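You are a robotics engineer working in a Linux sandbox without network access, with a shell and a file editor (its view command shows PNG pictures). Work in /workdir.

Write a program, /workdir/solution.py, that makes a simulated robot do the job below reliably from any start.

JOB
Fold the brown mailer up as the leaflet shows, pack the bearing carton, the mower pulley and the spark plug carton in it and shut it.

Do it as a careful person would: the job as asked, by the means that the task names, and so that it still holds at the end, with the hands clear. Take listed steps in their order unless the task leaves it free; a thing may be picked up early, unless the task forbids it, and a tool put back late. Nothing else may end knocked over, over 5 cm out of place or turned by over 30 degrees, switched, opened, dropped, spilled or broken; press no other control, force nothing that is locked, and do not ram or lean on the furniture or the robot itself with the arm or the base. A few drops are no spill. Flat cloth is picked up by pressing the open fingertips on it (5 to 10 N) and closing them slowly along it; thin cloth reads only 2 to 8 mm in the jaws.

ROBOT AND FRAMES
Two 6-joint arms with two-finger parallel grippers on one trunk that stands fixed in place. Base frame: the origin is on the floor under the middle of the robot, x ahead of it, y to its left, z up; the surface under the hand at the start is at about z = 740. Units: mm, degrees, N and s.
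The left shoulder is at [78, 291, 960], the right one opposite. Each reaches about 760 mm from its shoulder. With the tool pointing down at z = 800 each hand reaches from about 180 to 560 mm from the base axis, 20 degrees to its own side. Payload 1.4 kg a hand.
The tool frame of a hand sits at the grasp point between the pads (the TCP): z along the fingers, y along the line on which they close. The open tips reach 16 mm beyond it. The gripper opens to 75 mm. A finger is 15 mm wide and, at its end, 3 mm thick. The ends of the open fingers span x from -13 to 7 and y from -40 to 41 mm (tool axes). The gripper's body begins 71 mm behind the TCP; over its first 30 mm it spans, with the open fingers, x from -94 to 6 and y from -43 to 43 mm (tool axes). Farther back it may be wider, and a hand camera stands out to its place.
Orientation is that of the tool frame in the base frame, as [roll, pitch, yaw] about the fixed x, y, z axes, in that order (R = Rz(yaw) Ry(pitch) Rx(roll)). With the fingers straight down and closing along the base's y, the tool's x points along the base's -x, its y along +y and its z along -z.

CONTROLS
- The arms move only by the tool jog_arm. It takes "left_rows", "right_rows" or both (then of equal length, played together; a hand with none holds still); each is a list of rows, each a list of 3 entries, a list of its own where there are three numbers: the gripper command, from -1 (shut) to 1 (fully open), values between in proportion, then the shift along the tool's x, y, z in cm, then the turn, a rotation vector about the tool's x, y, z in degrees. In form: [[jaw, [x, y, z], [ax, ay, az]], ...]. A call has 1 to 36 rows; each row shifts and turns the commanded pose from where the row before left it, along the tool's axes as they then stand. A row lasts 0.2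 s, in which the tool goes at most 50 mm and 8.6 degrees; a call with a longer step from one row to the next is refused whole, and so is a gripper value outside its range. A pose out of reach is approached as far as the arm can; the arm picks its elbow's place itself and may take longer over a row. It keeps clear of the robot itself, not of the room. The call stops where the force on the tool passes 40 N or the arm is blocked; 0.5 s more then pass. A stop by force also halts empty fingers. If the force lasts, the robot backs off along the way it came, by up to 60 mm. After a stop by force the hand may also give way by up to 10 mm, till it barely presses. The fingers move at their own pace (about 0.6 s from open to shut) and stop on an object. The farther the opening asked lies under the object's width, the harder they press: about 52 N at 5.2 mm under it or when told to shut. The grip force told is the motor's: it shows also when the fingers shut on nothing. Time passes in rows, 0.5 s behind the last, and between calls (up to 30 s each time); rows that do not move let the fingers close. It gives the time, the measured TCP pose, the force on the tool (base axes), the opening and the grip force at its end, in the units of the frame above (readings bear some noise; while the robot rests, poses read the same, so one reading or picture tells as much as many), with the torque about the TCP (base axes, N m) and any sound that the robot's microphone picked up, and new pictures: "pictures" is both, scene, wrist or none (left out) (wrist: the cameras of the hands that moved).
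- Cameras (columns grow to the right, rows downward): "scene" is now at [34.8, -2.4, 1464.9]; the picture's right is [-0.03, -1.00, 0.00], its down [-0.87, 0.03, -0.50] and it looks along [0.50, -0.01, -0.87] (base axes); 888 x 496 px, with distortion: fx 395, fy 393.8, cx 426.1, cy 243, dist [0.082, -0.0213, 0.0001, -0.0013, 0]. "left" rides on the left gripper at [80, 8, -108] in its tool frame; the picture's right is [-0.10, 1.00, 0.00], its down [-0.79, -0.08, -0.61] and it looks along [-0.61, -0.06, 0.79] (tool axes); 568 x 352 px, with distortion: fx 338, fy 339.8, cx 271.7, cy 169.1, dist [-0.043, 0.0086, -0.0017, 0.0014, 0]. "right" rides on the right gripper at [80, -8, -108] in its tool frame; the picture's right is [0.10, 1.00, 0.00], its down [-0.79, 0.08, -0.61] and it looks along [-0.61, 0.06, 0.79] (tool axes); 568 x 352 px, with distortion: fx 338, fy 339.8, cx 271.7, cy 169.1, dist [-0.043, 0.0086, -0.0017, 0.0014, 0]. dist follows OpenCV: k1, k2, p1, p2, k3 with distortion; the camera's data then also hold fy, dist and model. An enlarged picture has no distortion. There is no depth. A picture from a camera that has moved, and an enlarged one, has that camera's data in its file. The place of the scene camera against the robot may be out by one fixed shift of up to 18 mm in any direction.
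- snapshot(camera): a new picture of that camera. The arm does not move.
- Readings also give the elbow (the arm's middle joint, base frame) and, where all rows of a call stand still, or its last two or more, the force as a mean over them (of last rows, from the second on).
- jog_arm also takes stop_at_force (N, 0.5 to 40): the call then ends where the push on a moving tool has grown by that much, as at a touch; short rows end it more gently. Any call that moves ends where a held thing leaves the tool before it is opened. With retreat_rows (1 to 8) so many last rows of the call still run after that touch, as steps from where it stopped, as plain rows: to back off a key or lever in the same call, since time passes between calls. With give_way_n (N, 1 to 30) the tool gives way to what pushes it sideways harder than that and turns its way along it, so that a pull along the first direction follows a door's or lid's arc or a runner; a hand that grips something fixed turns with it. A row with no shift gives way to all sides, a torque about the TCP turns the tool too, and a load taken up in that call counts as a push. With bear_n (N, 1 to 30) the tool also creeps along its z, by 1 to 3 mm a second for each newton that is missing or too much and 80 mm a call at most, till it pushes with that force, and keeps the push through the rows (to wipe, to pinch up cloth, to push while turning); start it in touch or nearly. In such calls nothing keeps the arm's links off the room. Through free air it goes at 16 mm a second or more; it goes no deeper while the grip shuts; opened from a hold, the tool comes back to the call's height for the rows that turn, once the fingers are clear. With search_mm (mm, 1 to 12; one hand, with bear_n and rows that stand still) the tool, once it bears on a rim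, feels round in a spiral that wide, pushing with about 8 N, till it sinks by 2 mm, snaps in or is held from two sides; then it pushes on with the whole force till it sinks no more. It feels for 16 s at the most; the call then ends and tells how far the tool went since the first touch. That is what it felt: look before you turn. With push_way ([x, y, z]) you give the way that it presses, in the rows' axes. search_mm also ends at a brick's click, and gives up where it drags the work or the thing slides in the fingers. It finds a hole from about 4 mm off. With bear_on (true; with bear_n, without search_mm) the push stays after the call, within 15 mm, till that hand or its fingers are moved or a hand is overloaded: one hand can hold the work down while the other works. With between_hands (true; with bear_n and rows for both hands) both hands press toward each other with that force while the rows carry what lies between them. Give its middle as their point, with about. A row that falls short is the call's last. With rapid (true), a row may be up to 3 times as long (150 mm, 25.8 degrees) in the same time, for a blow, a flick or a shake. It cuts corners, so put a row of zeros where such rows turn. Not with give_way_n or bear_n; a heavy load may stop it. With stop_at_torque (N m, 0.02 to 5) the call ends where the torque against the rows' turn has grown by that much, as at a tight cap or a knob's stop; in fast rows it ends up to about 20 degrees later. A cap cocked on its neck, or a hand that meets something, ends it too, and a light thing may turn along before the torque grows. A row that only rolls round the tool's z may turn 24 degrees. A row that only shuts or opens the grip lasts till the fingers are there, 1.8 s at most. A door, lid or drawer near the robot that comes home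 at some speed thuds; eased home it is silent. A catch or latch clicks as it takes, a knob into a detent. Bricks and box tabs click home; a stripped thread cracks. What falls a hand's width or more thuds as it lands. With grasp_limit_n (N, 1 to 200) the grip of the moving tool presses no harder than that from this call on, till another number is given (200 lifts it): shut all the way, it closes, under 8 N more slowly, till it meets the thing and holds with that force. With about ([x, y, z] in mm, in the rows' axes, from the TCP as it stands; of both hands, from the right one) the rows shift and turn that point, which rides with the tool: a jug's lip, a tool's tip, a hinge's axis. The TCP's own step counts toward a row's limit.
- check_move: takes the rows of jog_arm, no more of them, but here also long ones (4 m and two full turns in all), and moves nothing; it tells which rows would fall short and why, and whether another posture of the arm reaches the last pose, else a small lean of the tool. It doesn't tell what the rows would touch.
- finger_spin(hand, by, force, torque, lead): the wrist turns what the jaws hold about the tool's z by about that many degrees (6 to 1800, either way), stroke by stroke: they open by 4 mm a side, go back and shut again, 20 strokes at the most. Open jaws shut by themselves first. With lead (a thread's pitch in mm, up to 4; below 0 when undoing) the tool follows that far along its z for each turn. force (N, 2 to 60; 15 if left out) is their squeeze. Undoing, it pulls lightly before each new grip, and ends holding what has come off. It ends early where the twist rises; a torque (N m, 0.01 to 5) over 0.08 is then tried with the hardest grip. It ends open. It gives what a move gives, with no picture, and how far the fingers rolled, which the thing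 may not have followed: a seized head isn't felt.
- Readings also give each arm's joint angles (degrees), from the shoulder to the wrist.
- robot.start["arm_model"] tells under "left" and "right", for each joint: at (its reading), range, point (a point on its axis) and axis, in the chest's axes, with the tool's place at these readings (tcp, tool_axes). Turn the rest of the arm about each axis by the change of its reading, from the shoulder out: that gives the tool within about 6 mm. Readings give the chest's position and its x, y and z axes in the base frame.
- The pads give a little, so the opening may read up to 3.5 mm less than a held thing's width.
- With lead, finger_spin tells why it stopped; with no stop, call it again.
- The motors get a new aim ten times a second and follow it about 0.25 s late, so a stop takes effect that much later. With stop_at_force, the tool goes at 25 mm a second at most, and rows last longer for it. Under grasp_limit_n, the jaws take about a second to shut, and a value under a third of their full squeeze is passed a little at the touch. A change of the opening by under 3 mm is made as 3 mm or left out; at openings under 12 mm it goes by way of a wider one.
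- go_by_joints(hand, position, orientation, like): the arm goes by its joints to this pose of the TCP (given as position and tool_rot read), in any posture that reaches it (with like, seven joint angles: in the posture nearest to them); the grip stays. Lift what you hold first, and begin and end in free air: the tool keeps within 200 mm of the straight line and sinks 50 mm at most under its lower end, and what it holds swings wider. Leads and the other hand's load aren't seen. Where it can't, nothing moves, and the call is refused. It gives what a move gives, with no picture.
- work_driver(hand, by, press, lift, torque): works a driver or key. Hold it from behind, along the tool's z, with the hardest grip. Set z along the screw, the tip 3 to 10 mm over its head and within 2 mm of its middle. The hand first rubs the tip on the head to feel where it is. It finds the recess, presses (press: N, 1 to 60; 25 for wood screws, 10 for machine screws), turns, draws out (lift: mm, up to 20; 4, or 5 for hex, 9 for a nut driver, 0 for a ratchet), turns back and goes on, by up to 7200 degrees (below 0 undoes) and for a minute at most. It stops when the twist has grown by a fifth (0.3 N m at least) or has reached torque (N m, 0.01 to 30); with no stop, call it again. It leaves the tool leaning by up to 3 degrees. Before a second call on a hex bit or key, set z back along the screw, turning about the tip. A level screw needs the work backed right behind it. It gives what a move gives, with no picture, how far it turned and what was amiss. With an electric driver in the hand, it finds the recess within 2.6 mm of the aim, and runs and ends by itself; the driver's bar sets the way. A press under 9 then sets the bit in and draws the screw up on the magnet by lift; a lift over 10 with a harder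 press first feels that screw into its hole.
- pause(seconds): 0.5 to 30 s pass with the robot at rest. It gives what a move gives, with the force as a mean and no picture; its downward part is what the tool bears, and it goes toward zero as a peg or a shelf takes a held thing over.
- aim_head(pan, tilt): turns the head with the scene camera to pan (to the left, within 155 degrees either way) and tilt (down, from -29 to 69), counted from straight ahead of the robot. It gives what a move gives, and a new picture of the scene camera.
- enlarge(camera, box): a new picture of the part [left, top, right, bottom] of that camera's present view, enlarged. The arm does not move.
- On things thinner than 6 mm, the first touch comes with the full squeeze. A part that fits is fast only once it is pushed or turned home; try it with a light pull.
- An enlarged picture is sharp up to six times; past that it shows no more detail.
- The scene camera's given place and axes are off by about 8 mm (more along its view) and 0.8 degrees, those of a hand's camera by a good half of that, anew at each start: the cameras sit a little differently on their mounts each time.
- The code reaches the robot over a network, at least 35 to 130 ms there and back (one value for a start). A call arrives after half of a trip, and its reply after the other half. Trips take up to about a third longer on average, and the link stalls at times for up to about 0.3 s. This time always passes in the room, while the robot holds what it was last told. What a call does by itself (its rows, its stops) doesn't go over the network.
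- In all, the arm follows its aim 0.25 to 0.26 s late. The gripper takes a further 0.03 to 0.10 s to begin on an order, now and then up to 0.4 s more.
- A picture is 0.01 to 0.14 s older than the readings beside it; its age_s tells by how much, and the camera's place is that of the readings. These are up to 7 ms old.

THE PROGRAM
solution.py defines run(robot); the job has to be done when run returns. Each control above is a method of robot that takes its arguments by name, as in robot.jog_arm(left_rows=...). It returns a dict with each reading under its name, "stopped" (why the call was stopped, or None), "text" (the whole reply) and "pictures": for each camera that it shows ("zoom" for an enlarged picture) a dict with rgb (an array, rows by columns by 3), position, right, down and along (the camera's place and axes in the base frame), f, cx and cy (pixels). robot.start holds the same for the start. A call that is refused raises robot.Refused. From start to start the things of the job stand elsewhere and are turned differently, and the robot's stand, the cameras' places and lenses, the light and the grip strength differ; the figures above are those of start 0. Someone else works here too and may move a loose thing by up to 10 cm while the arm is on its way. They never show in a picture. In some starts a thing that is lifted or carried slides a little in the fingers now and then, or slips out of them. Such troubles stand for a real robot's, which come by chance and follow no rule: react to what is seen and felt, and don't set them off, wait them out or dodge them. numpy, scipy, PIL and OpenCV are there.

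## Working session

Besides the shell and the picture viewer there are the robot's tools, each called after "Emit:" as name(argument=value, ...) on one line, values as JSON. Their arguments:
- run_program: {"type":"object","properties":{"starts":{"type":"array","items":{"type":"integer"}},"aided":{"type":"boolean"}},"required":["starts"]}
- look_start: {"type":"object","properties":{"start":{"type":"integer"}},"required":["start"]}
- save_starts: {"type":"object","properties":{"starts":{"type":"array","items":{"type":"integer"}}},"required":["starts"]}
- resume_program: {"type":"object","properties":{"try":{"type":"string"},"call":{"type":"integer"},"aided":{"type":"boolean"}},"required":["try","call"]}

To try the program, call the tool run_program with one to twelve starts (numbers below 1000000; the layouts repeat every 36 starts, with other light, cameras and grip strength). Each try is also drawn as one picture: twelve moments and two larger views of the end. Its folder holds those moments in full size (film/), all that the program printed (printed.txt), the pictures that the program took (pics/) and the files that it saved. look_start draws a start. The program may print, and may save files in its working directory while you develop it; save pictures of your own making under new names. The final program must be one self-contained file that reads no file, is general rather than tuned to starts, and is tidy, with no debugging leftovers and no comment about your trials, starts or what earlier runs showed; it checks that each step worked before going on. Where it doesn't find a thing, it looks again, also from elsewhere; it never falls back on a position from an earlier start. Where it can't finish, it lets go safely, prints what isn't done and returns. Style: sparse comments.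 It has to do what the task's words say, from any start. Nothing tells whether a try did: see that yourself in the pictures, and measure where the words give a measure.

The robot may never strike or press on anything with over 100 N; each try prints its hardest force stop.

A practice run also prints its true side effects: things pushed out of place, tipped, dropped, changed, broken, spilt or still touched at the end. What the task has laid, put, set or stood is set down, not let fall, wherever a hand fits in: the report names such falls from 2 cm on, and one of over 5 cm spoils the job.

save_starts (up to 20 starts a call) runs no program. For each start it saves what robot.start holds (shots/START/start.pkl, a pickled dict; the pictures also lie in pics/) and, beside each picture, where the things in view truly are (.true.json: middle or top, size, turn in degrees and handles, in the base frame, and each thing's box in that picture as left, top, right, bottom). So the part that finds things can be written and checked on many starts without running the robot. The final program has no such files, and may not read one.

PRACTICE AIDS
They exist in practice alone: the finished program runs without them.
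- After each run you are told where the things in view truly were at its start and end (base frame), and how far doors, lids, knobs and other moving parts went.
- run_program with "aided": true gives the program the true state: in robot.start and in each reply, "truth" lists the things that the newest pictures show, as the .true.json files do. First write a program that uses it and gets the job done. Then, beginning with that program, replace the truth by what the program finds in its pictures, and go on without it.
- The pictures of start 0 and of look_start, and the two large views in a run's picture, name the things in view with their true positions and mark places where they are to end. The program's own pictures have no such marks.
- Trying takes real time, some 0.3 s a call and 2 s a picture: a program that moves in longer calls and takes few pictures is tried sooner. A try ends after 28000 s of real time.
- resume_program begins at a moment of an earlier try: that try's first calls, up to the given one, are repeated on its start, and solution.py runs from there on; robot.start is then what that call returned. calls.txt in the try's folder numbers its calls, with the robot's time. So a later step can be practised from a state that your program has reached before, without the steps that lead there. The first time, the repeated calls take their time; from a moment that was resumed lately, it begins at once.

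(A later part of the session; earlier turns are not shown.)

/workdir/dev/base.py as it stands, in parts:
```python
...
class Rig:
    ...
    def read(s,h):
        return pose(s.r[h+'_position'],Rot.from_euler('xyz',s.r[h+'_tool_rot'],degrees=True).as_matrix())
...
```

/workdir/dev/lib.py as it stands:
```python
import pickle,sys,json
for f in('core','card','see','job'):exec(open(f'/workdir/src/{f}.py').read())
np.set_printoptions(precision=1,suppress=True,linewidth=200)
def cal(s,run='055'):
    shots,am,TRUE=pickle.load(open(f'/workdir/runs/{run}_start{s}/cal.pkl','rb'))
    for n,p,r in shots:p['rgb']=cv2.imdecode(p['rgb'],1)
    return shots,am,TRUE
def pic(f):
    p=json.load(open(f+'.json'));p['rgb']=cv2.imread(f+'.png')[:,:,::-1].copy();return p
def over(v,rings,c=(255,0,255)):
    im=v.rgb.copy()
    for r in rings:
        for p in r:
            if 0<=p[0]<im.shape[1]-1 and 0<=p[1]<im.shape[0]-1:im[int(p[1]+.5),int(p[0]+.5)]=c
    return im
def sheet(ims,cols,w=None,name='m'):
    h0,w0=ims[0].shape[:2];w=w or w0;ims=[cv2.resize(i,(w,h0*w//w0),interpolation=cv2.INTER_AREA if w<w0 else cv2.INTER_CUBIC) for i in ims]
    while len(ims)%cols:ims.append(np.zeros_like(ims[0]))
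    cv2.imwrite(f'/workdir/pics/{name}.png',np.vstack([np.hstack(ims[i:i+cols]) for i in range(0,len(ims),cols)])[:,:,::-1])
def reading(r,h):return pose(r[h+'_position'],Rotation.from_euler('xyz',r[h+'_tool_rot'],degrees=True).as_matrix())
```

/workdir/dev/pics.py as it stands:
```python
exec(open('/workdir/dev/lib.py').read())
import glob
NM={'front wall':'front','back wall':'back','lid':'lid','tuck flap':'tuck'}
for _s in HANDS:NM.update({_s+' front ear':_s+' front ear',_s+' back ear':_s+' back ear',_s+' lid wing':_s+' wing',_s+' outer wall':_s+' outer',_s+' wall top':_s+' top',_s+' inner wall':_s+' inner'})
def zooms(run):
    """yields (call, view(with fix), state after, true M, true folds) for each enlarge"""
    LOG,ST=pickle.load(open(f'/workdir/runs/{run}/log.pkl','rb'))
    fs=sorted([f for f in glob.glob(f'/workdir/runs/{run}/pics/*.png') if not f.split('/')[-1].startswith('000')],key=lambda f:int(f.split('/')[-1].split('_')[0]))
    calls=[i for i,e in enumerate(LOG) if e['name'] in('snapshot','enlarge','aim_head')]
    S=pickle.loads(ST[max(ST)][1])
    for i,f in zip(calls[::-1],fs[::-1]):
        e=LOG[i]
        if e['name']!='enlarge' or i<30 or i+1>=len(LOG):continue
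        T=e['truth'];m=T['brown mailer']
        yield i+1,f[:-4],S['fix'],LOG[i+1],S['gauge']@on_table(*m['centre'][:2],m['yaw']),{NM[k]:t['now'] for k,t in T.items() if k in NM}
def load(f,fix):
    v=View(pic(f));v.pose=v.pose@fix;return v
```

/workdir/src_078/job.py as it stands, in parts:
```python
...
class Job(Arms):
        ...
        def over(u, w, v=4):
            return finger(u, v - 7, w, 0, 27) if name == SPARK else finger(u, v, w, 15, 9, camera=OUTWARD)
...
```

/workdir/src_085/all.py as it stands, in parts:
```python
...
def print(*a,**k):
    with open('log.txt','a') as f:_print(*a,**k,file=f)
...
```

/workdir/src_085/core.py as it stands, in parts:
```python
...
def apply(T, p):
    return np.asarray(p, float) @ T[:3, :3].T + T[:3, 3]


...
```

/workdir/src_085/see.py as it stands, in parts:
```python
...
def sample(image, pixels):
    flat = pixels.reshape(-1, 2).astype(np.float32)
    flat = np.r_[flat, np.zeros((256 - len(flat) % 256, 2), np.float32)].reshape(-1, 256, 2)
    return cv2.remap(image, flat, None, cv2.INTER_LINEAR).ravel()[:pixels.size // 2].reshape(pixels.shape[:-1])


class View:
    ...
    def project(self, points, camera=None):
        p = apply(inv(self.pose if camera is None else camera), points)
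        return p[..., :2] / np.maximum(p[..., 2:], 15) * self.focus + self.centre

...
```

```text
truly, parts that move: brown mailer left front ear turns from 90 (shut) to 0 (open) degrees: -0 at the start, -0 to -0 on the way, 0 at the end; brown mailer front wall turns from 90 (shut) to 0 (open) degrees: 0 at the start, 0 to 0 on the way, 0 at the end; brown mailer right front ear turns from 90 (shut) to 0 (open) degrees: -0 at the start, -0 to -0 on the way, 0 at the end; brown mailer left outer wall turns from 90 (shut) to 0 (open) degrees: 0 at the start, 0 to 0 on the way, 0 at the end; brown mailer left wall top turns from 90 (shut) to 0 (open) degrees: 0 at the start, -0.1 to 0 on the way, -0 at the end; brown mailer left inner wall turns from 90 (shut) to 0 (open) degrees: 0 at the start, 0 to 0.1 on the way, 0.1 at the end; brown mailer right wall top turns from 90 (shut) to 0 (open) degrees: 0 at the start, -0.1 to 0 on the way, -0 at the end; brown mailer right outer wall turns from 90 (shut) to 0 (open) degrees: 0 at the start, 0 to 0 on the way, 0 at the end
FAILED in the back wall the mailer could not be turned

start 121: the program ran to its end; ended at 1084 s after 718 calls; force stops 0; side effects: none; picture: runs/085_start121/film.png
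truly, at the start (base frame, mm): brown mailer middle [477.0, -64.0, 741.0], turned 1.0 degrees; bearing carton middle [383.0, 391.0, 748.0], turned 54.0 degrees; brown mailer inside top [477.0, -60.0, 743.0], turned 1.0 degrees; mower pulley middle [388.0, -251.0, 748.0], turned -158.0 degrees; spark plug carton middle [560.0, 352.0, 749.0], turned 3.0 degrees; brown mailer left lid wing middle [351.0, 133.0, 741.0], turned to 0.0 degrees (shut 90.0, open 0.0); brown mailer tuck flap middle [471.0, 229.0, 741.0], turned to -0.0 degrees (shut 90.0, open 0.0); brown mailer lid middle [473.0, 134.0, 741.0], turned to 0.0 degrees (shut 90.0, open 0.0); brown mailer left inner wall middle [262.0, -68.0, 741.0], turned to 0.0 degrees (shut 90.0, open 0.0); brown mailer left wall top middle [298.0, -67.0, 741.0], turned to 0.0 degrees (shut 90.0, open 0.0); brown mailer left outer wall middle [335.0, -67.0, 741.0], turned to 0.0 degrees (shut 90.0, open 0.0); brown mailer left back ear middle [340.0, 32.0, 741.0], turned to 0.0 degrees (shut 90.0, open 0.0); brown mailer left front ear middle [344.0, -165.0, 741.0], turned to -0.0 degrees (shut 90.0, open 0.0); brown mailer back wall middle [475.0, 36.0, 741.0], turned to -0.0 degrees (shut 90.0, open 0.0); brown mailer right lid wing middle [595.0, 138.0, 741.0], turned to 0.0 degrees (shut 90.0, open 0.0); brown mailer front wall middle [479.0, -164.0, 741.0], turned to 0.0 degrees (shut 90.0, open 0.0)
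truly, at the end (base frame, mm): brown mailer middle [400.0, 6.0, 741.0], turned -72.0 degrees; bearing carton middle [388.0, 49.0, 751.0], turned 18.0 degrees; brown mailer left wall top middle [368.0, 106.0, 808.0], turned to 93.6 degrees (shut 90.0, open 0.0); brown mailer left outer wall middle [367.0, 110.0, 775.0], turned to 89.6 degrees (shut 90.0, open 0.0); brown mailer left inner wall middle [369.0, 103.0, 775.0], turned to 85.7 degrees (shut 90.0, open 0.0); brown mailer right wall top middle [432.0, -94.0, 809.0], turned to 88.6 degrees (shut 90.0, open 0.0); brown mailer right front ear middle [397.0, -105.0, 774.0], turned to 89.6 degrees (shut 90.0, open 0.0); brown mailer left front ear middle [333.0, 95.0, 774.0], turned to 89.6 degrees (shut 90.0, open 0.0); brown mailer left lid wing middle [372.0, 93.0, 782.0], turned to 103.2 degrees (shut 90.0, open 0.0); brown mailer right outer wall middle [433.0, -97.0, 775.0], turned to 89.6 degrees (shut 90.0, open 0.0); brown mailer right inner wall middle [431.0, -90.0, 776.0], turned to 90.8 degrees (shut 90.0, open 0.0); brown mailer right lid wing middle [428.0, -81.0, 782.0], turned to 102.8 degrees (shut 90.0, open 0.0); brown mailer lid middle [400.0, 6.0, 806.0], turned to 90.9 degrees (shut 90.0, open 0.0); brown mailer front wall middle [336.0, -14.0, 775.0], turned to 89.2 degrees (shut 90.0, open 0.0); brown mailer tuck flap middle [339.0, -13.0, 774.0], turned to 88.7 degrees (shut 90.0, open 0.0); brown mailer back wall middle [463.0, 26.0, 775.0], turned to 91.1 degrees (shut 90.0, open 0.0)
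truly, parts that move: brown mailer left lid wing turns from 90 (shut) to 0 (open) degrees: 0 at the start, -3.2 to 172 on the way, 103.2 at the end; brown mailer tuck flap turns from 90 (shut) to 0 (open) degrees: -0 at the start, -0.2 to 114.8 on the way, 88.7 at the end; brown mailer lid turns from 90 (shut) to 0 (open) degrees: 0 at the start, -5.1 to 90.9 on the way, 90.9 at the end; brown mailer left inner wall turns from 90 (shut) to 0 (open) degrees: 0 at the start, 0 to 106.4 on the way, 85.7 at the end; brown mailer left wall top turns from 90 (shut) to 0 (open) degrees: 0 at the start, -0.1 to 99.8 on the way, 93.6 at the end; brown mailer left outer wall turns from 90 (shut) to 0 (open) degrees: 0 at the start, -0.3 to 90.4 on the way, 89.6 at the end; brown mailer left back ear turns from 90 (shut) to 0 (open) degrees: 0 at the start, -33.1 to 144.3 on the way, 90 at the end; brown mailer left front ear turns from 90 (shut) to 0 (open) degrees: -0 at the start, -32.2 to 151 on the way, 89.6 at the end
DONE
```

```bash
cd /workdir; tail -14 src/job.py; grep -n "flap stayed" solution.py; cut -c1-170 runs/085_start120/log.txt
```

```text
        return level

    def shut_lid(self):
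        self.lean_lid()
        self.tuck_in()
        self.hand_over()
        if not self.press_lid():
            raise Failed('something holds the lid ajar')
        self.look('lid')
        if self.folds['lid'] < 82:
            raise Failed('the lid sprang open')
        ahead = apply(self.M, np.linspace([-60, -84, 0], [60, -84, 0], 25))
        if sample(self.sight.card, self.sight.project(ahead)).mean() > 0.5:
            raise Failed('the flap stayed outside')
1597:            raise Failed('the flap stayed outside')
cal 0.93 [-1.3 -0.8  0.6  0.3 -0.6  2.1] [ 0.4 -1.2  0.7 -2.3 -1.1  2.1] [-0.6  5.7  9.9]
== finding the mailer #28 28s (0,0,0,0/0)
  spot s 712,200 0.87
  spot b 416,372 0.82
  spot m 536,-380 0.83
  things 710,196 415,369 534,-375
  eye m -1,0 0.79
  spot s 712,200 0.87
  spot b 416,372 0.82
  spot m 532,-476 0.80
  things 710,197 415,368 531,-471
  eye b -4,0 0.58
  spot s 712,200 0.87
  spot b 412,476 0.81
  spot m 532,-476 0.80
  things 710,196 413,471 531,-471
  eye s -6,2 0.74
  spot s 560,480 0.84
  spot b 412,476 0.81
  spot m 532,-476 0.80
  things 559,474 413,471 532,-471
== making room #69 78s (0,0,0,0/0)
  saw 452,-31,-121 e0,0,0 0.98
  saw 451,-11,-116 e0,0,-1 0.98
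  saw 442,-8,-113 e0,0,0 0.99
  saw 435,-3,-111 e0,0,-1 0.99
  saw 426,-2,-108 e0,1,0 0.98
  saw 417,0,-105 e0,1,0 0.96
  saw 410,1,-103 e0,1,-1 0.97
  saw 402,2,-101 e0,1,0 0.94
  saw 395,3,-99 e0,1,0 0.95
  saw 380,4,-96 e0,1,-1 0.93
FAILED the mailer could not be turned
end #135 179s (3,-8,1,3/0)
final {'ri': 0, 'rt': 0, 'rbe': 0, 'ro': 0, 'rw': 0, 'lfe': 0, 'rfe': 0, 'li': 0, 'front': 0, 'lo': 0, 'lt': 0, 'back': 0, 'lbe': 0, 'lid': 0, 'tuck': 0, 'lw': 0}
  items spark -481,159,9 bearing -470,13,8 mower 466,185,8
```

```bash
cd /workdir; cat > dev/fl.py <<'E'
exec(open('/workdir/dev/pics.py').read())
import os
ims=[]
for run in ('080_start80','079_start39','085_start90','085_start108','085_start121','085_start115'):
    n,f,fix,e,M,F=list(zooms(run))[-1];v=load(f,fix);px=v.project(apply(e['M'],np.linspace([-60,-84,0],[60,-84,0],25)))
    print(run,n,f[-14:],'%.2f'%sample(v.card,px).mean(),v.rgb.shape,px[[0,-1]].round().tolist(),F['lid'],F['tuck'])
    ims.append(over(v,[px,px+1,px-1]))
sheet(ims,3,500)
E
python3 dev/fl.py
```

```text
080_start80 31 /pics/035_zoom 1.00 (498, 888, 3) [[281.0, 273.0], [325.0, 334.0]] 0.0 -0.0Traceback (most recent call last):
  File "/workdir/dev/fl.py", line 6, in <module>
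    print(run,n,f[-14:],'%.2f'%sample(v.card,px).mean(),v.rgb.shape,px[[0,-1]].round().tolist(),F['lid'],F['tuck'])
                                                                                                         ~^^^^^^^^
KeyError: 'tuck'
```

View /workdir/pics/m.png

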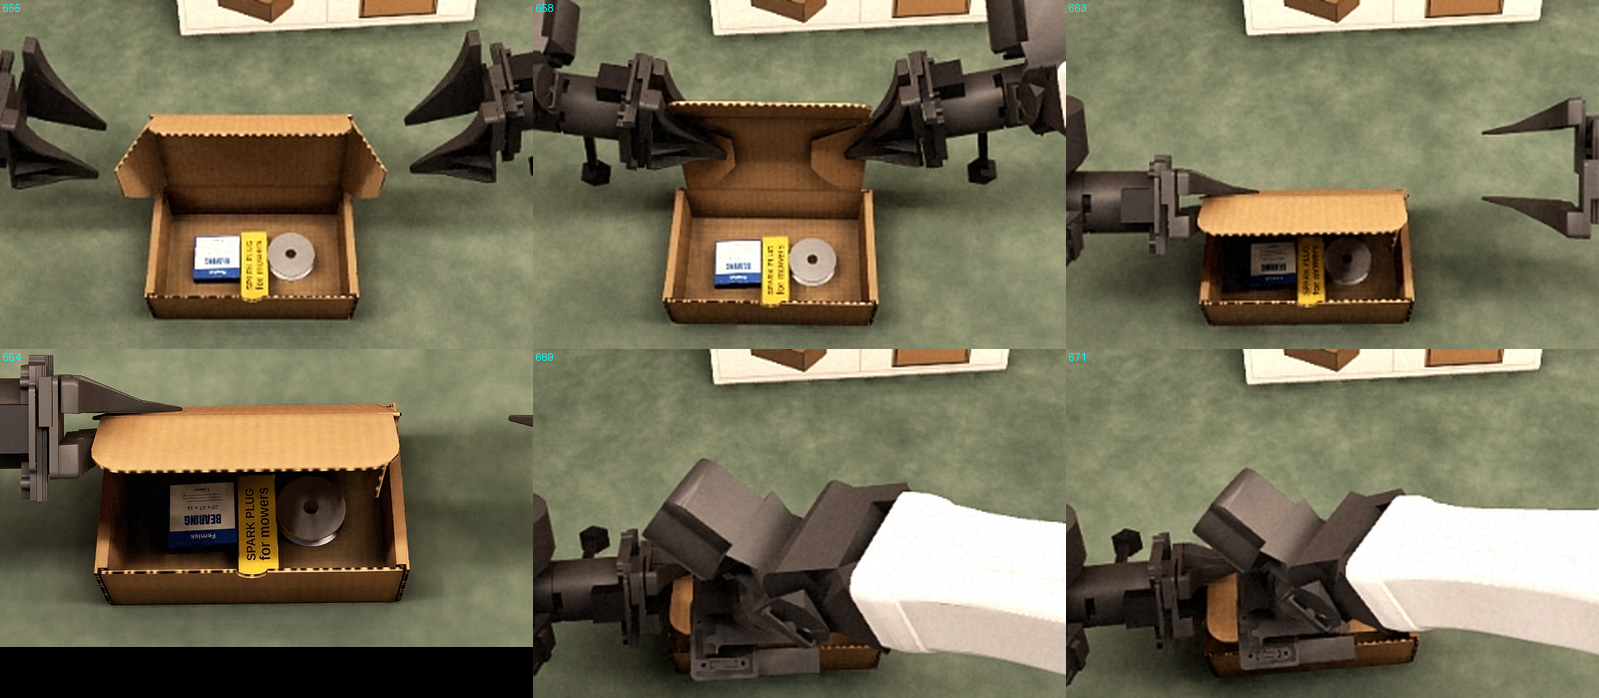

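```bash
cd /workdir; ls src dev; wc -l src/*.py; cat src/b.sh
```

```text
dev:
b.sh
base.py
c1.pkl
c1.py
c2.py
c3.pkl
c3.py
c4.py
c5.py
c6.py
cl.py
clear.py
crop.py
e1.py
e10.py
e11.py
e12.py
e13.py
e14.py
e15.py
e2.py
e3.py
e4.py
e5.py
e6.py
e7.py
e8.py
e9.py
ed.py
fk.py
fk2.py
fl.py
i1.py
i2.py
i3.py
inbox.py
k1.py
k2.py
k3.py
k4.py
k5.py
kin.py
lg.py
lib.py
lidp.py
model.py
mont.py
ops.py
ov.py
ov2.py
pics.py
pr.sh
r.py
res.py
res2.py
st.py
t1.py
t10.py
t11.py
t12.py
t13.py
t2.py
t3.py
t4.py
t5.py
t6.py
t7.py
t8.py
t9.py
t_cm.py
t_cm2.py
t_rect.py
tab.py
tc.py
top.py
w1.py
w2.py
w3.py
x.py

src:
all.py
b.sh
card.py
core.py
dbg.py
job.py
m1.py
m2.py
m3.py
m4.py
m5.py
main.py
old
r.py
see.py
    22 src/all.py
    45 src/card.py
   344 src/core.py
    46 src/dbg.py
   952 src/job.py
    26 src/m1.py
     6 src/m2.py
    14 src/m3.py
    10 src/m4.py
     5 src/m5.py
    19 src/main.py
     1 src/r.py
   256 src/see.py
  1746 total
#!/bin/bash
# b.sh [main]  -> debug build with the given main file; b.sh final -> final build
cd /workdir/src
if [ "$1" = final ]; then cat core.py card.py see.py job.py main.py | grep -v '#D$' > ../solution.py
else cat core.py card.py see.py job.py dbg.py $(for f in "${@:-main}"; do echo $f.py; done) > ../solution.py; fi
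python3 -m py_compile ../solution.py
```

```bash
cd /workdir; cat src/core.py src/card.py
```

```text
"""Fold the roll-end mailer, pack three things in it and shut it."""
import re

import cv2
import numpy as np
from scipy.optimize import least_squares
from scipy.spatial.transform import Rotation

HANDS = ('left', 'right')
TABLE = 740.0
TIP = np.array([2.0, 0.0, 16.0])


class Failed(Exception):
    pass


# ---------------------------------------------------------------- geometry

def sind(a):
    return np.sin(np.radians(a))


def cosd(a):
    return np.cos(np.radians(a))


def wrap(a):
    return (a + 180) % 360 - 180


def norm(v):
    return float(np.linalg.norm(v))


def capped(v, limit):
    return v * min(1.0, limit / max(norm(v), 1e-9))


def rotv(v):
    return cv2.Rodrigues(np.radians(np.asarray(v, float)))[0]


def rvec(R):
    return np.degrees(Rotation.from_matrix(R).as_rotvec())


def rx(a):
    return rotv([a, 0, 0])


def ry(a):
    return rotv([0, a, 0])


def rz(a):
    return rotv([0, 0, a])


def pose(p, R=np.eye(3)):
    T = np.eye(4)
    T[:3, :3], T[:3, 3] = R, p
    return T


def inv(T):
    return pose(-T[:3, :3].T @ T[:3, 3], T[:3, :3].T)


def apply(T, p):
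    return np.asarray(p, float) @ T[:3, :3].T + T[:3, 3]


def about(p, R):
    return pose(p - R @ np.asarray(p, float), R)


def up(z):
    return pose([0, 0, z])


def back(d):
    return pose([0, 0, -d])


def nudge(x):
    return pose(x[:3], rotv(x[3:6]))


def lerp(A, B, t):
    return pose(A[:3, 3] + t * (B[:3, 3] - A[:3, 3]), A[:3, :3] @ rotv(t * rvec(A[:3, :3].T @ B[:3, :3])))


def gap(A, B):
    return norm(B[:3, 3] - A[:3, 3]), norm(rvec(A[:3, :3].T @ B[:3, :3]))


def on_table(x, y, yaw):
    return pose([x, y, TABLE], rz(yaw))


def yaw_of(T):
    return float(np.degrees(np.arctan2(T[1, 0], T[0, 0])))


def tool(tip, along, camera, offset=0.0):
    """Tool pose that has its fingertips (or a point beside them) at tip."""
    z = np.asarray(along, float) / norm(along)
    x = camera - z * (z @ camera)
    x /= norm(x)
    R = np.c_[x, np.cross(z, x), z]
    return pose(tip - R @ (TIP + [0, offset, 0]), R)


def sided(hand, T):
    """Poses are written for the right hand and mirrored for the left."""
    return T if hand == 'right' else np.diag([-1.0, 1, 1, 1]) @ T @ np.diag([1.0, -1, 1, 1])


def other(hand):
    return 'left' if hand == 'right' else 'right'


# ---------------------------------------------------------------- arm model

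LOW = np.array([-145, -85, 25, -85, 9, -114.0])
HIGH = np.array([170, 115, 172, 85, 171, 114.0])
STIFFNESS = np.radians([80, 80, 80, 10, 10, 10.0]) * 1000
FLANGE = np.array([[0, 0, 1], [0, 1, 0], [-1, 0, 0.0]])
FOREARM = np.hypot(245, 60)
HULL = np.array([[x, y, z] for z in (-70, -100) for x in (-94, 6) for y in (-45, 45)]
                + [[100, 0, -102], [100, 0, -134], [-90, 0, -166], [2, 0, -166]], float)


def forward(hand, q):
    s = 1 if hand == 'left' else -1
    R = rz(-s * q[0])
    p = np.array([60, 300 * s, 960.0]) + R @ [20, 0, 0]
    for turn, link in ((q[1], [0, 0, 264]), (q[2] - 90, [245, 0, 60]), (q[3], [74, 0, 0])):
        R = R @ ry(turn)
        p = p + R @ link
    R = R @ rz(s * (q[4] - 90)) @ rx(-s * q[5])
    return pose(p + R @ [166.3, 0, -44], R @ FLANGE)


def joints(hand, T):
    s = 1 if hand == 'left' else -1
    d = apply(T, [-44, 0, -166.3]) - [60, 300 * s, 960]
    heading = np.degrees(np.arctan2(d[1], d[0]))
    N = rz(-heading) @ T[:3, :3] @ FLANGE.T
    yaw = np.degrees(np.arcsin(np.clip(N[1, 0], -1, 1)))
    pitch = (np.degrees(np.arctan2(-N[2, 0], N[0, 0])) + 120) % 360 - 120
    N = (ry(pitch) @ rz(yaw)).T @ N
    c = rz(-heading) @ d - [20, 0, 0] - ry(pitch) @ [74, 0, 0]
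    bend = np.arccos(np.clip((c[0] ** 2 + c[2] ** 2 - 264 ** 2 - FOREARM ** 2) / (528 * FOREARM), -1, 1))
    q1 = np.degrees(np.arctan2(c[0], c[2]) - np.arctan2(FOREARM * np.sin(bend), 264 + FOREARM * np.cos(bend)))
    q2 = np.degrees(bend + np.arctan2(60, 245))
    return np.array([-s * heading, q1, q2, pitch - q1 - q2 + 90, 90 + s * yaw,
                     -s * np.degrees(np.arctan2(N[2, 1], N[1, 1]))])


def margin(hand, T):
    q = joints(hand, T)
    return float(min((q - LOW).min(), (HIGH - q).min()))


def ease(hand, T):
    """The least of what the joints have left, in degrees, and of the room to chest and table, in mm."""
    x, y, z = apply(T, HULL).T
    return min(margin(hand, T), np.max([x - 165, np.abs(y) - 440, z - 905], 0).min(), z.min() - TABLE - 12)


def sag(q):
    """Degrees by which the gears give under the arm's own weight."""
    wrist = 1.5 * cosd(q[1] + q[2] + q[3] - 90)
    elbow = wrist + 4.9 * cosd(q[1] + q[2] - 104)
    return np.array([0, 0.07 * (elbow + 8.5 * sind(q[1])), 0.09 * elbow, 0.45 * wrist, 0, 0])


def nearest(hand, T, last=None, shift=0.0):
    """Joint angles that come nearest to T within the limits and without a leap from last."""
    q, low, high = joints(hand, T), LOW + shift, HIGH + shift
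    if (q > low).all() and (q < high).all() and (last is None or np.abs(q - last).max() < 25):
        return q
    start = np.clip(q if last is None else last, low + 0.1, high - 0.1)

    def miss(q):
        U = forward(hand, q)
        return np.r_[apply(U - T, TIP), 0.8 * rvec(U[:3, :3].T @ T[:3, :3]), 0.15 * (q - start)]
    return least_squares(miss, start, bounds=(low, high), max_nfev=20).x


def loaded(hand, T, force, at=TIP):
    """The command under which the soft arm stands at T while it exerts force."""
    q = nearest(hand, T)
    U = forward(hand, q)
    lever = np.array([apply(forward(hand, q + d) - U, at) for d in np.eye(6) * 0.01]) * np.degrees(100)
    return forward(hand, q + lever @ force / STIFFNESS) @ inv(U) @ T


# ---------------------------------------------------------------- motion

class Arms:
    """Plays paths of (true pose, opening in mm), allowing for the joints' offsets and lag."""

    def __init__(self, robot):
        self.robot, self.reply = robot, dict(robot.start)
        self.zero = {h: np.zeros(6) for h in HANDS}
        self.trim = {h: np.zeros(3) for h in HANDS}
        self.sent = {h: (self.angles(h), self.reading(h)) for h in HANDS}
        self.jaws = {h: self.width(h) for h in HANDS}
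        self.clicks = 0

    def reading(self, hand):
        turn = Rotation.from_euler('xyz', self.reply[hand + '_tool_rot'], degrees=True)
        return pose(self.reply[hand + '_position'], turn.as_matrix())

    def angles(self, hand):
        return np.delete(self.reply[hand + '_joint angles'], 2)

    def width(self, hand):
        return self.reply[hand + '_grip_width']

    def true(self, hand, q):
        return q + self.zero[hand] + sag(q)

    def pose(self, hand):
        return forward(hand, self.true(hand, self.angles(hand)))

    def tip(self, hand):
        return apply(self.pose(hand), TIP)

    def wanted(self, hand):
        return self.true(hand, self.sent[hand][0])

    def aim(self, hand):
        return pose(-self.trim[hand]) @ forward(hand, self.wanted(hand))

    def call(self, name, **args):
        reply = getattr(self.robot, name)(**args)
        self.reply.update(reply)
        self.clicks += sum(line.count('click') for line in reply['text'].split('\n') if line.startswith('heard'))
        return reply

    def wait(self, seconds):
        self.call('pause', seconds=seconds)

    def drive(self, steps, **options):
        """Runs steps of {hand: (joint command, opening)}. Returns False if it could not go all the way."""
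        setbacks = 0
        while steps and setbacks < 6:
            batch, passed, last = [], [], {h: self.sent[h][0] for h in HANDS}
            for i, step in enumerate(steps):
                if len(batch) >= 36 or step.keys() != steps[0].keys():
                    break
                gaps = [gap(forward(h, last[h]), forward(h, q)) for h, (q, _) in step.items()]
                n = int(max(max(d / 44, a / 8) for d, a in gaps)) + 1
                for k in range(1, n + 1):
                    batch.append({h: (last[h] + (q - last[h]) * k / n, jaws) for h, (q, jaws) in step.items()})
                    passed.append(i + (k == n))
                last.update({h: q for h, (q, _) in step.items()})
            batch, sent = batch[:36], [dict(self.sent)]
            rows = {h + '_rows': [] for h in batch[0]}
            for step in batch:
                sent.append({**sent[-1], **{h: (q, forward(h, q)) for h, (q, _) in step.items()}})
                for h, (_, self.jaws[h]) in step.items():
                    D = inv(sent[-2][h][1]) @ sent[-1][h][1]
                    rows[h + '_rows'].append([float(np.clip(self.jaws[h] / 37.5 - 1, -1, 1)),
                                              capped(D[:3, 3] / 10, 4.99).tolist(), capped(rvec(D[:3, :3]), 8.59).tolist()])
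            reply = self.call('jog_arm', **rows, **options)
            done, self.sent = len(batch), sent[-1]
            short = re.search(r'can: rows? (\d+)', reply['text'])
            if reply['stopped']:
                held = {h: (self.sent[h][0], self.jaws[h]) for h in HANDS}
                self.sent = {h: (self.angles(h), self.reading(h)) for h in HANDS}
                row = re.search(r'row (\d+)', reply['stopped'])
                if 'left the tool' not in reply['stopped'] or not row:
                    return False
                steps, setbacks = steps[([0] + passed)[int(row[1]) - 1]:], setbacks + 1
                steps, done = [{**held, **steps[0]}] + steps[1:], 0
            elif short:
                done, setbacks = int(short[1]), setbacks + 1
                self.sent = {h: sent[done - (h + ' hand out of reach' in reply['text'])][h] for h in HANDS}
                done = min(done + 2, len(batch))
            steps = steps[([0] + passed)[done]:]
        return not steps

    def play(self, paths, **options):
        count, steps, last = max(map(len, paths.values())), [], {h: self.wanted(h) for h in paths}
        for i in range(count):
            steps.append({})
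            for h, path in paths.items():
                T, jaws = path[min(i, len(path) - 1)]
                q = last[h] = nearest(h, pose(self.trim[h]) @ T, last[h], self.zero[h])
                steps[-1][h] = q - self.zero[h] - sag(q - self.zero[h]), jaws
        return self.drive(steps, **options)

    def line(self, hand, goals, jaws=None, mm=35, deg=7):
        A, path = self.aim(hand), []
        for B in goals if isinstance(goals, list) else [goals]:
            d, a = gap(A, B)
            n = int(max(d / mm, a / deg)) + 1
            path += [(lerp(A, B, (i + 1) / n), self.jaws[hand] if jaws is None else jaws) for i in range(n)]
            A = B
        return path

    def move(self, goals, jaws=None, mm=35, deg=7, **options):
        return self.play({h: self.line(h, T, jaws, mm, deg) for h, T in goals.items()}, **options)

    def travel(self, goals, jaws=None, settle=True, **options):
        """Through free air: the tips go straight, the wrist turns the way that its joints allow."""
        paths = {}
        for h, stops in goals.items():
            A, qa, paths[h] = self.aim(h), self.wanted(h), []
            self.trim[h] = np.zeros(3)
            for B in stops if isinstance(stops, list) else [stops]:
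                qb = nearest(h, B, None, self.zero[h])
                B = forward(h, qb)
                n = int(max(gap(A, B)[0] / 38, norm((qb - qa)[3:]) / 7.5)) + 1
                for t in np.linspace(0, 1, n + 1)[1:]:
                    R = forward(h, qa + t * (qb - qa))[:3, :3]
                    tip = apply(A + t * (B - A), TIP)
                    paths[h].append((pose(tip - R @ TIP, R), self.jaws[h] if jaws is None else jaws))
                A, qa = B, qb
        done = self.play(paths, **options)
        if done and settle:
            self.settle(goals)
        return done

    def settle(self, hands):
        """Takes out the lag of hands that rest in free air; later paths keep the correction."""
        for _ in range(2):
            paths = {}
            for h in hands:
                T = self.aim(h)
                lag = apply(T, TIP) - self.tip(h)
                if norm(lag) > 1.5:
                    self.trim[h] = capped(self.trim[h] + 0.8 * lag, 14)
                    paths[h] = [(T, self.jaws[h])]
            if paths:
                self.play(paths)

    def grip(self, hands, jaws=0.0, rows=3, **options):
        return self.drive([{h: (self.sent[h][0], jaws) for h in hands}] * rows, **options)


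# ---------------------------------------------------------------- the mailer
# Its frame: u to the right, v towards the lid, w up, from the middle of its floor.

def both_sides(half):
    return half + [(-u, v) for u, v in half[::-1]]


def panels():
    """name: (parent, point on the crease, axis of the crease, outline on the flat blank)"""
    ear = [(105, 70), (163, 70), (167.3, 74.4), (167.3, 115.5), (142, 129.3), (105, 132)]
    wing = [(97, 136.3), (106.5, 137.6), (115, 141.6), (124.6, 148.9), (136.8, 162.4), (147, 177.2),
            (154.6, 191.4), (154.6, 235.5), (97, 256)]
    inner = [(182.1, -64), (247.3, -60.7), (247.3, -50), (250.5, -47), (250.5, -23), (247.3, -20.5),
             (247.3, 20.5), (250.5, 23), (250.5, 47), (247.3, 50), (247.3, 60.7), (182.1, 64)]
    out = {
        'floor': (None, None, None, both_sides([(108.2, -66.5), (108.2, 66.5)])),
        'front': ('floor', (0, -66.5), (-1, 0),
                  both_sides([(3, -122.5), (8, -126), (11, -133.2), (105, -133.2), (105, -66.5)])),
        'back': ('floor', (0, 66.5), (1, 0), both_sides([(105, 66.5), (105, 133.2)])),
        'lid': ('back', (0, 133.2), (1, 0), both_sides([(97, 133.2), (97, 263)])),
        'tuck': ('lid', (0, 263), (1, 0),
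                 both_sides([(92.3, 263), (92.3, 301), (90.5, 310), (86, 316.5), (79, 321), (70, 322.7)]))}
    for hand, s in zip(HANDS, (-1, 1)):
        for name, parent, crease, outline in (
                ('front ear', 'front', 105, [(u, -v) for u, v in ear]),
                ('back ear', 'back', 105, ear),
                ('wing', 'lid', 97, wing),
                ('outer', 'floor', 108.2, [(108.2, -67.5), (175.3, -67.5), (175.3, 67.5), (108.2, 67.5)]),
                ('top', hand + ' outer', 175.3, [(175.3, -64.3), (182.1, -64), (182.1, 64), (175.3, 64.3)]),
                ('inner', hand + ' top', 182.1, inner)):
            out[f'{hand} {name}'] = (parent, (s * crease, 0), (0, -s), [(s * u, v) for u, v in outline])
    return out


PANELS = panels()


def place(name, folds):
    """Takes points of a panel from the flat blank to the folded mailer."""
    parent, point, axis, _ = PANELS[name]
    if parent is None:
        return np.eye(4)
    return place(parent, folds) @ about([*point, 1.5], rotv(np.array([*axis, 0]) * folds.get(name, 0)))
```

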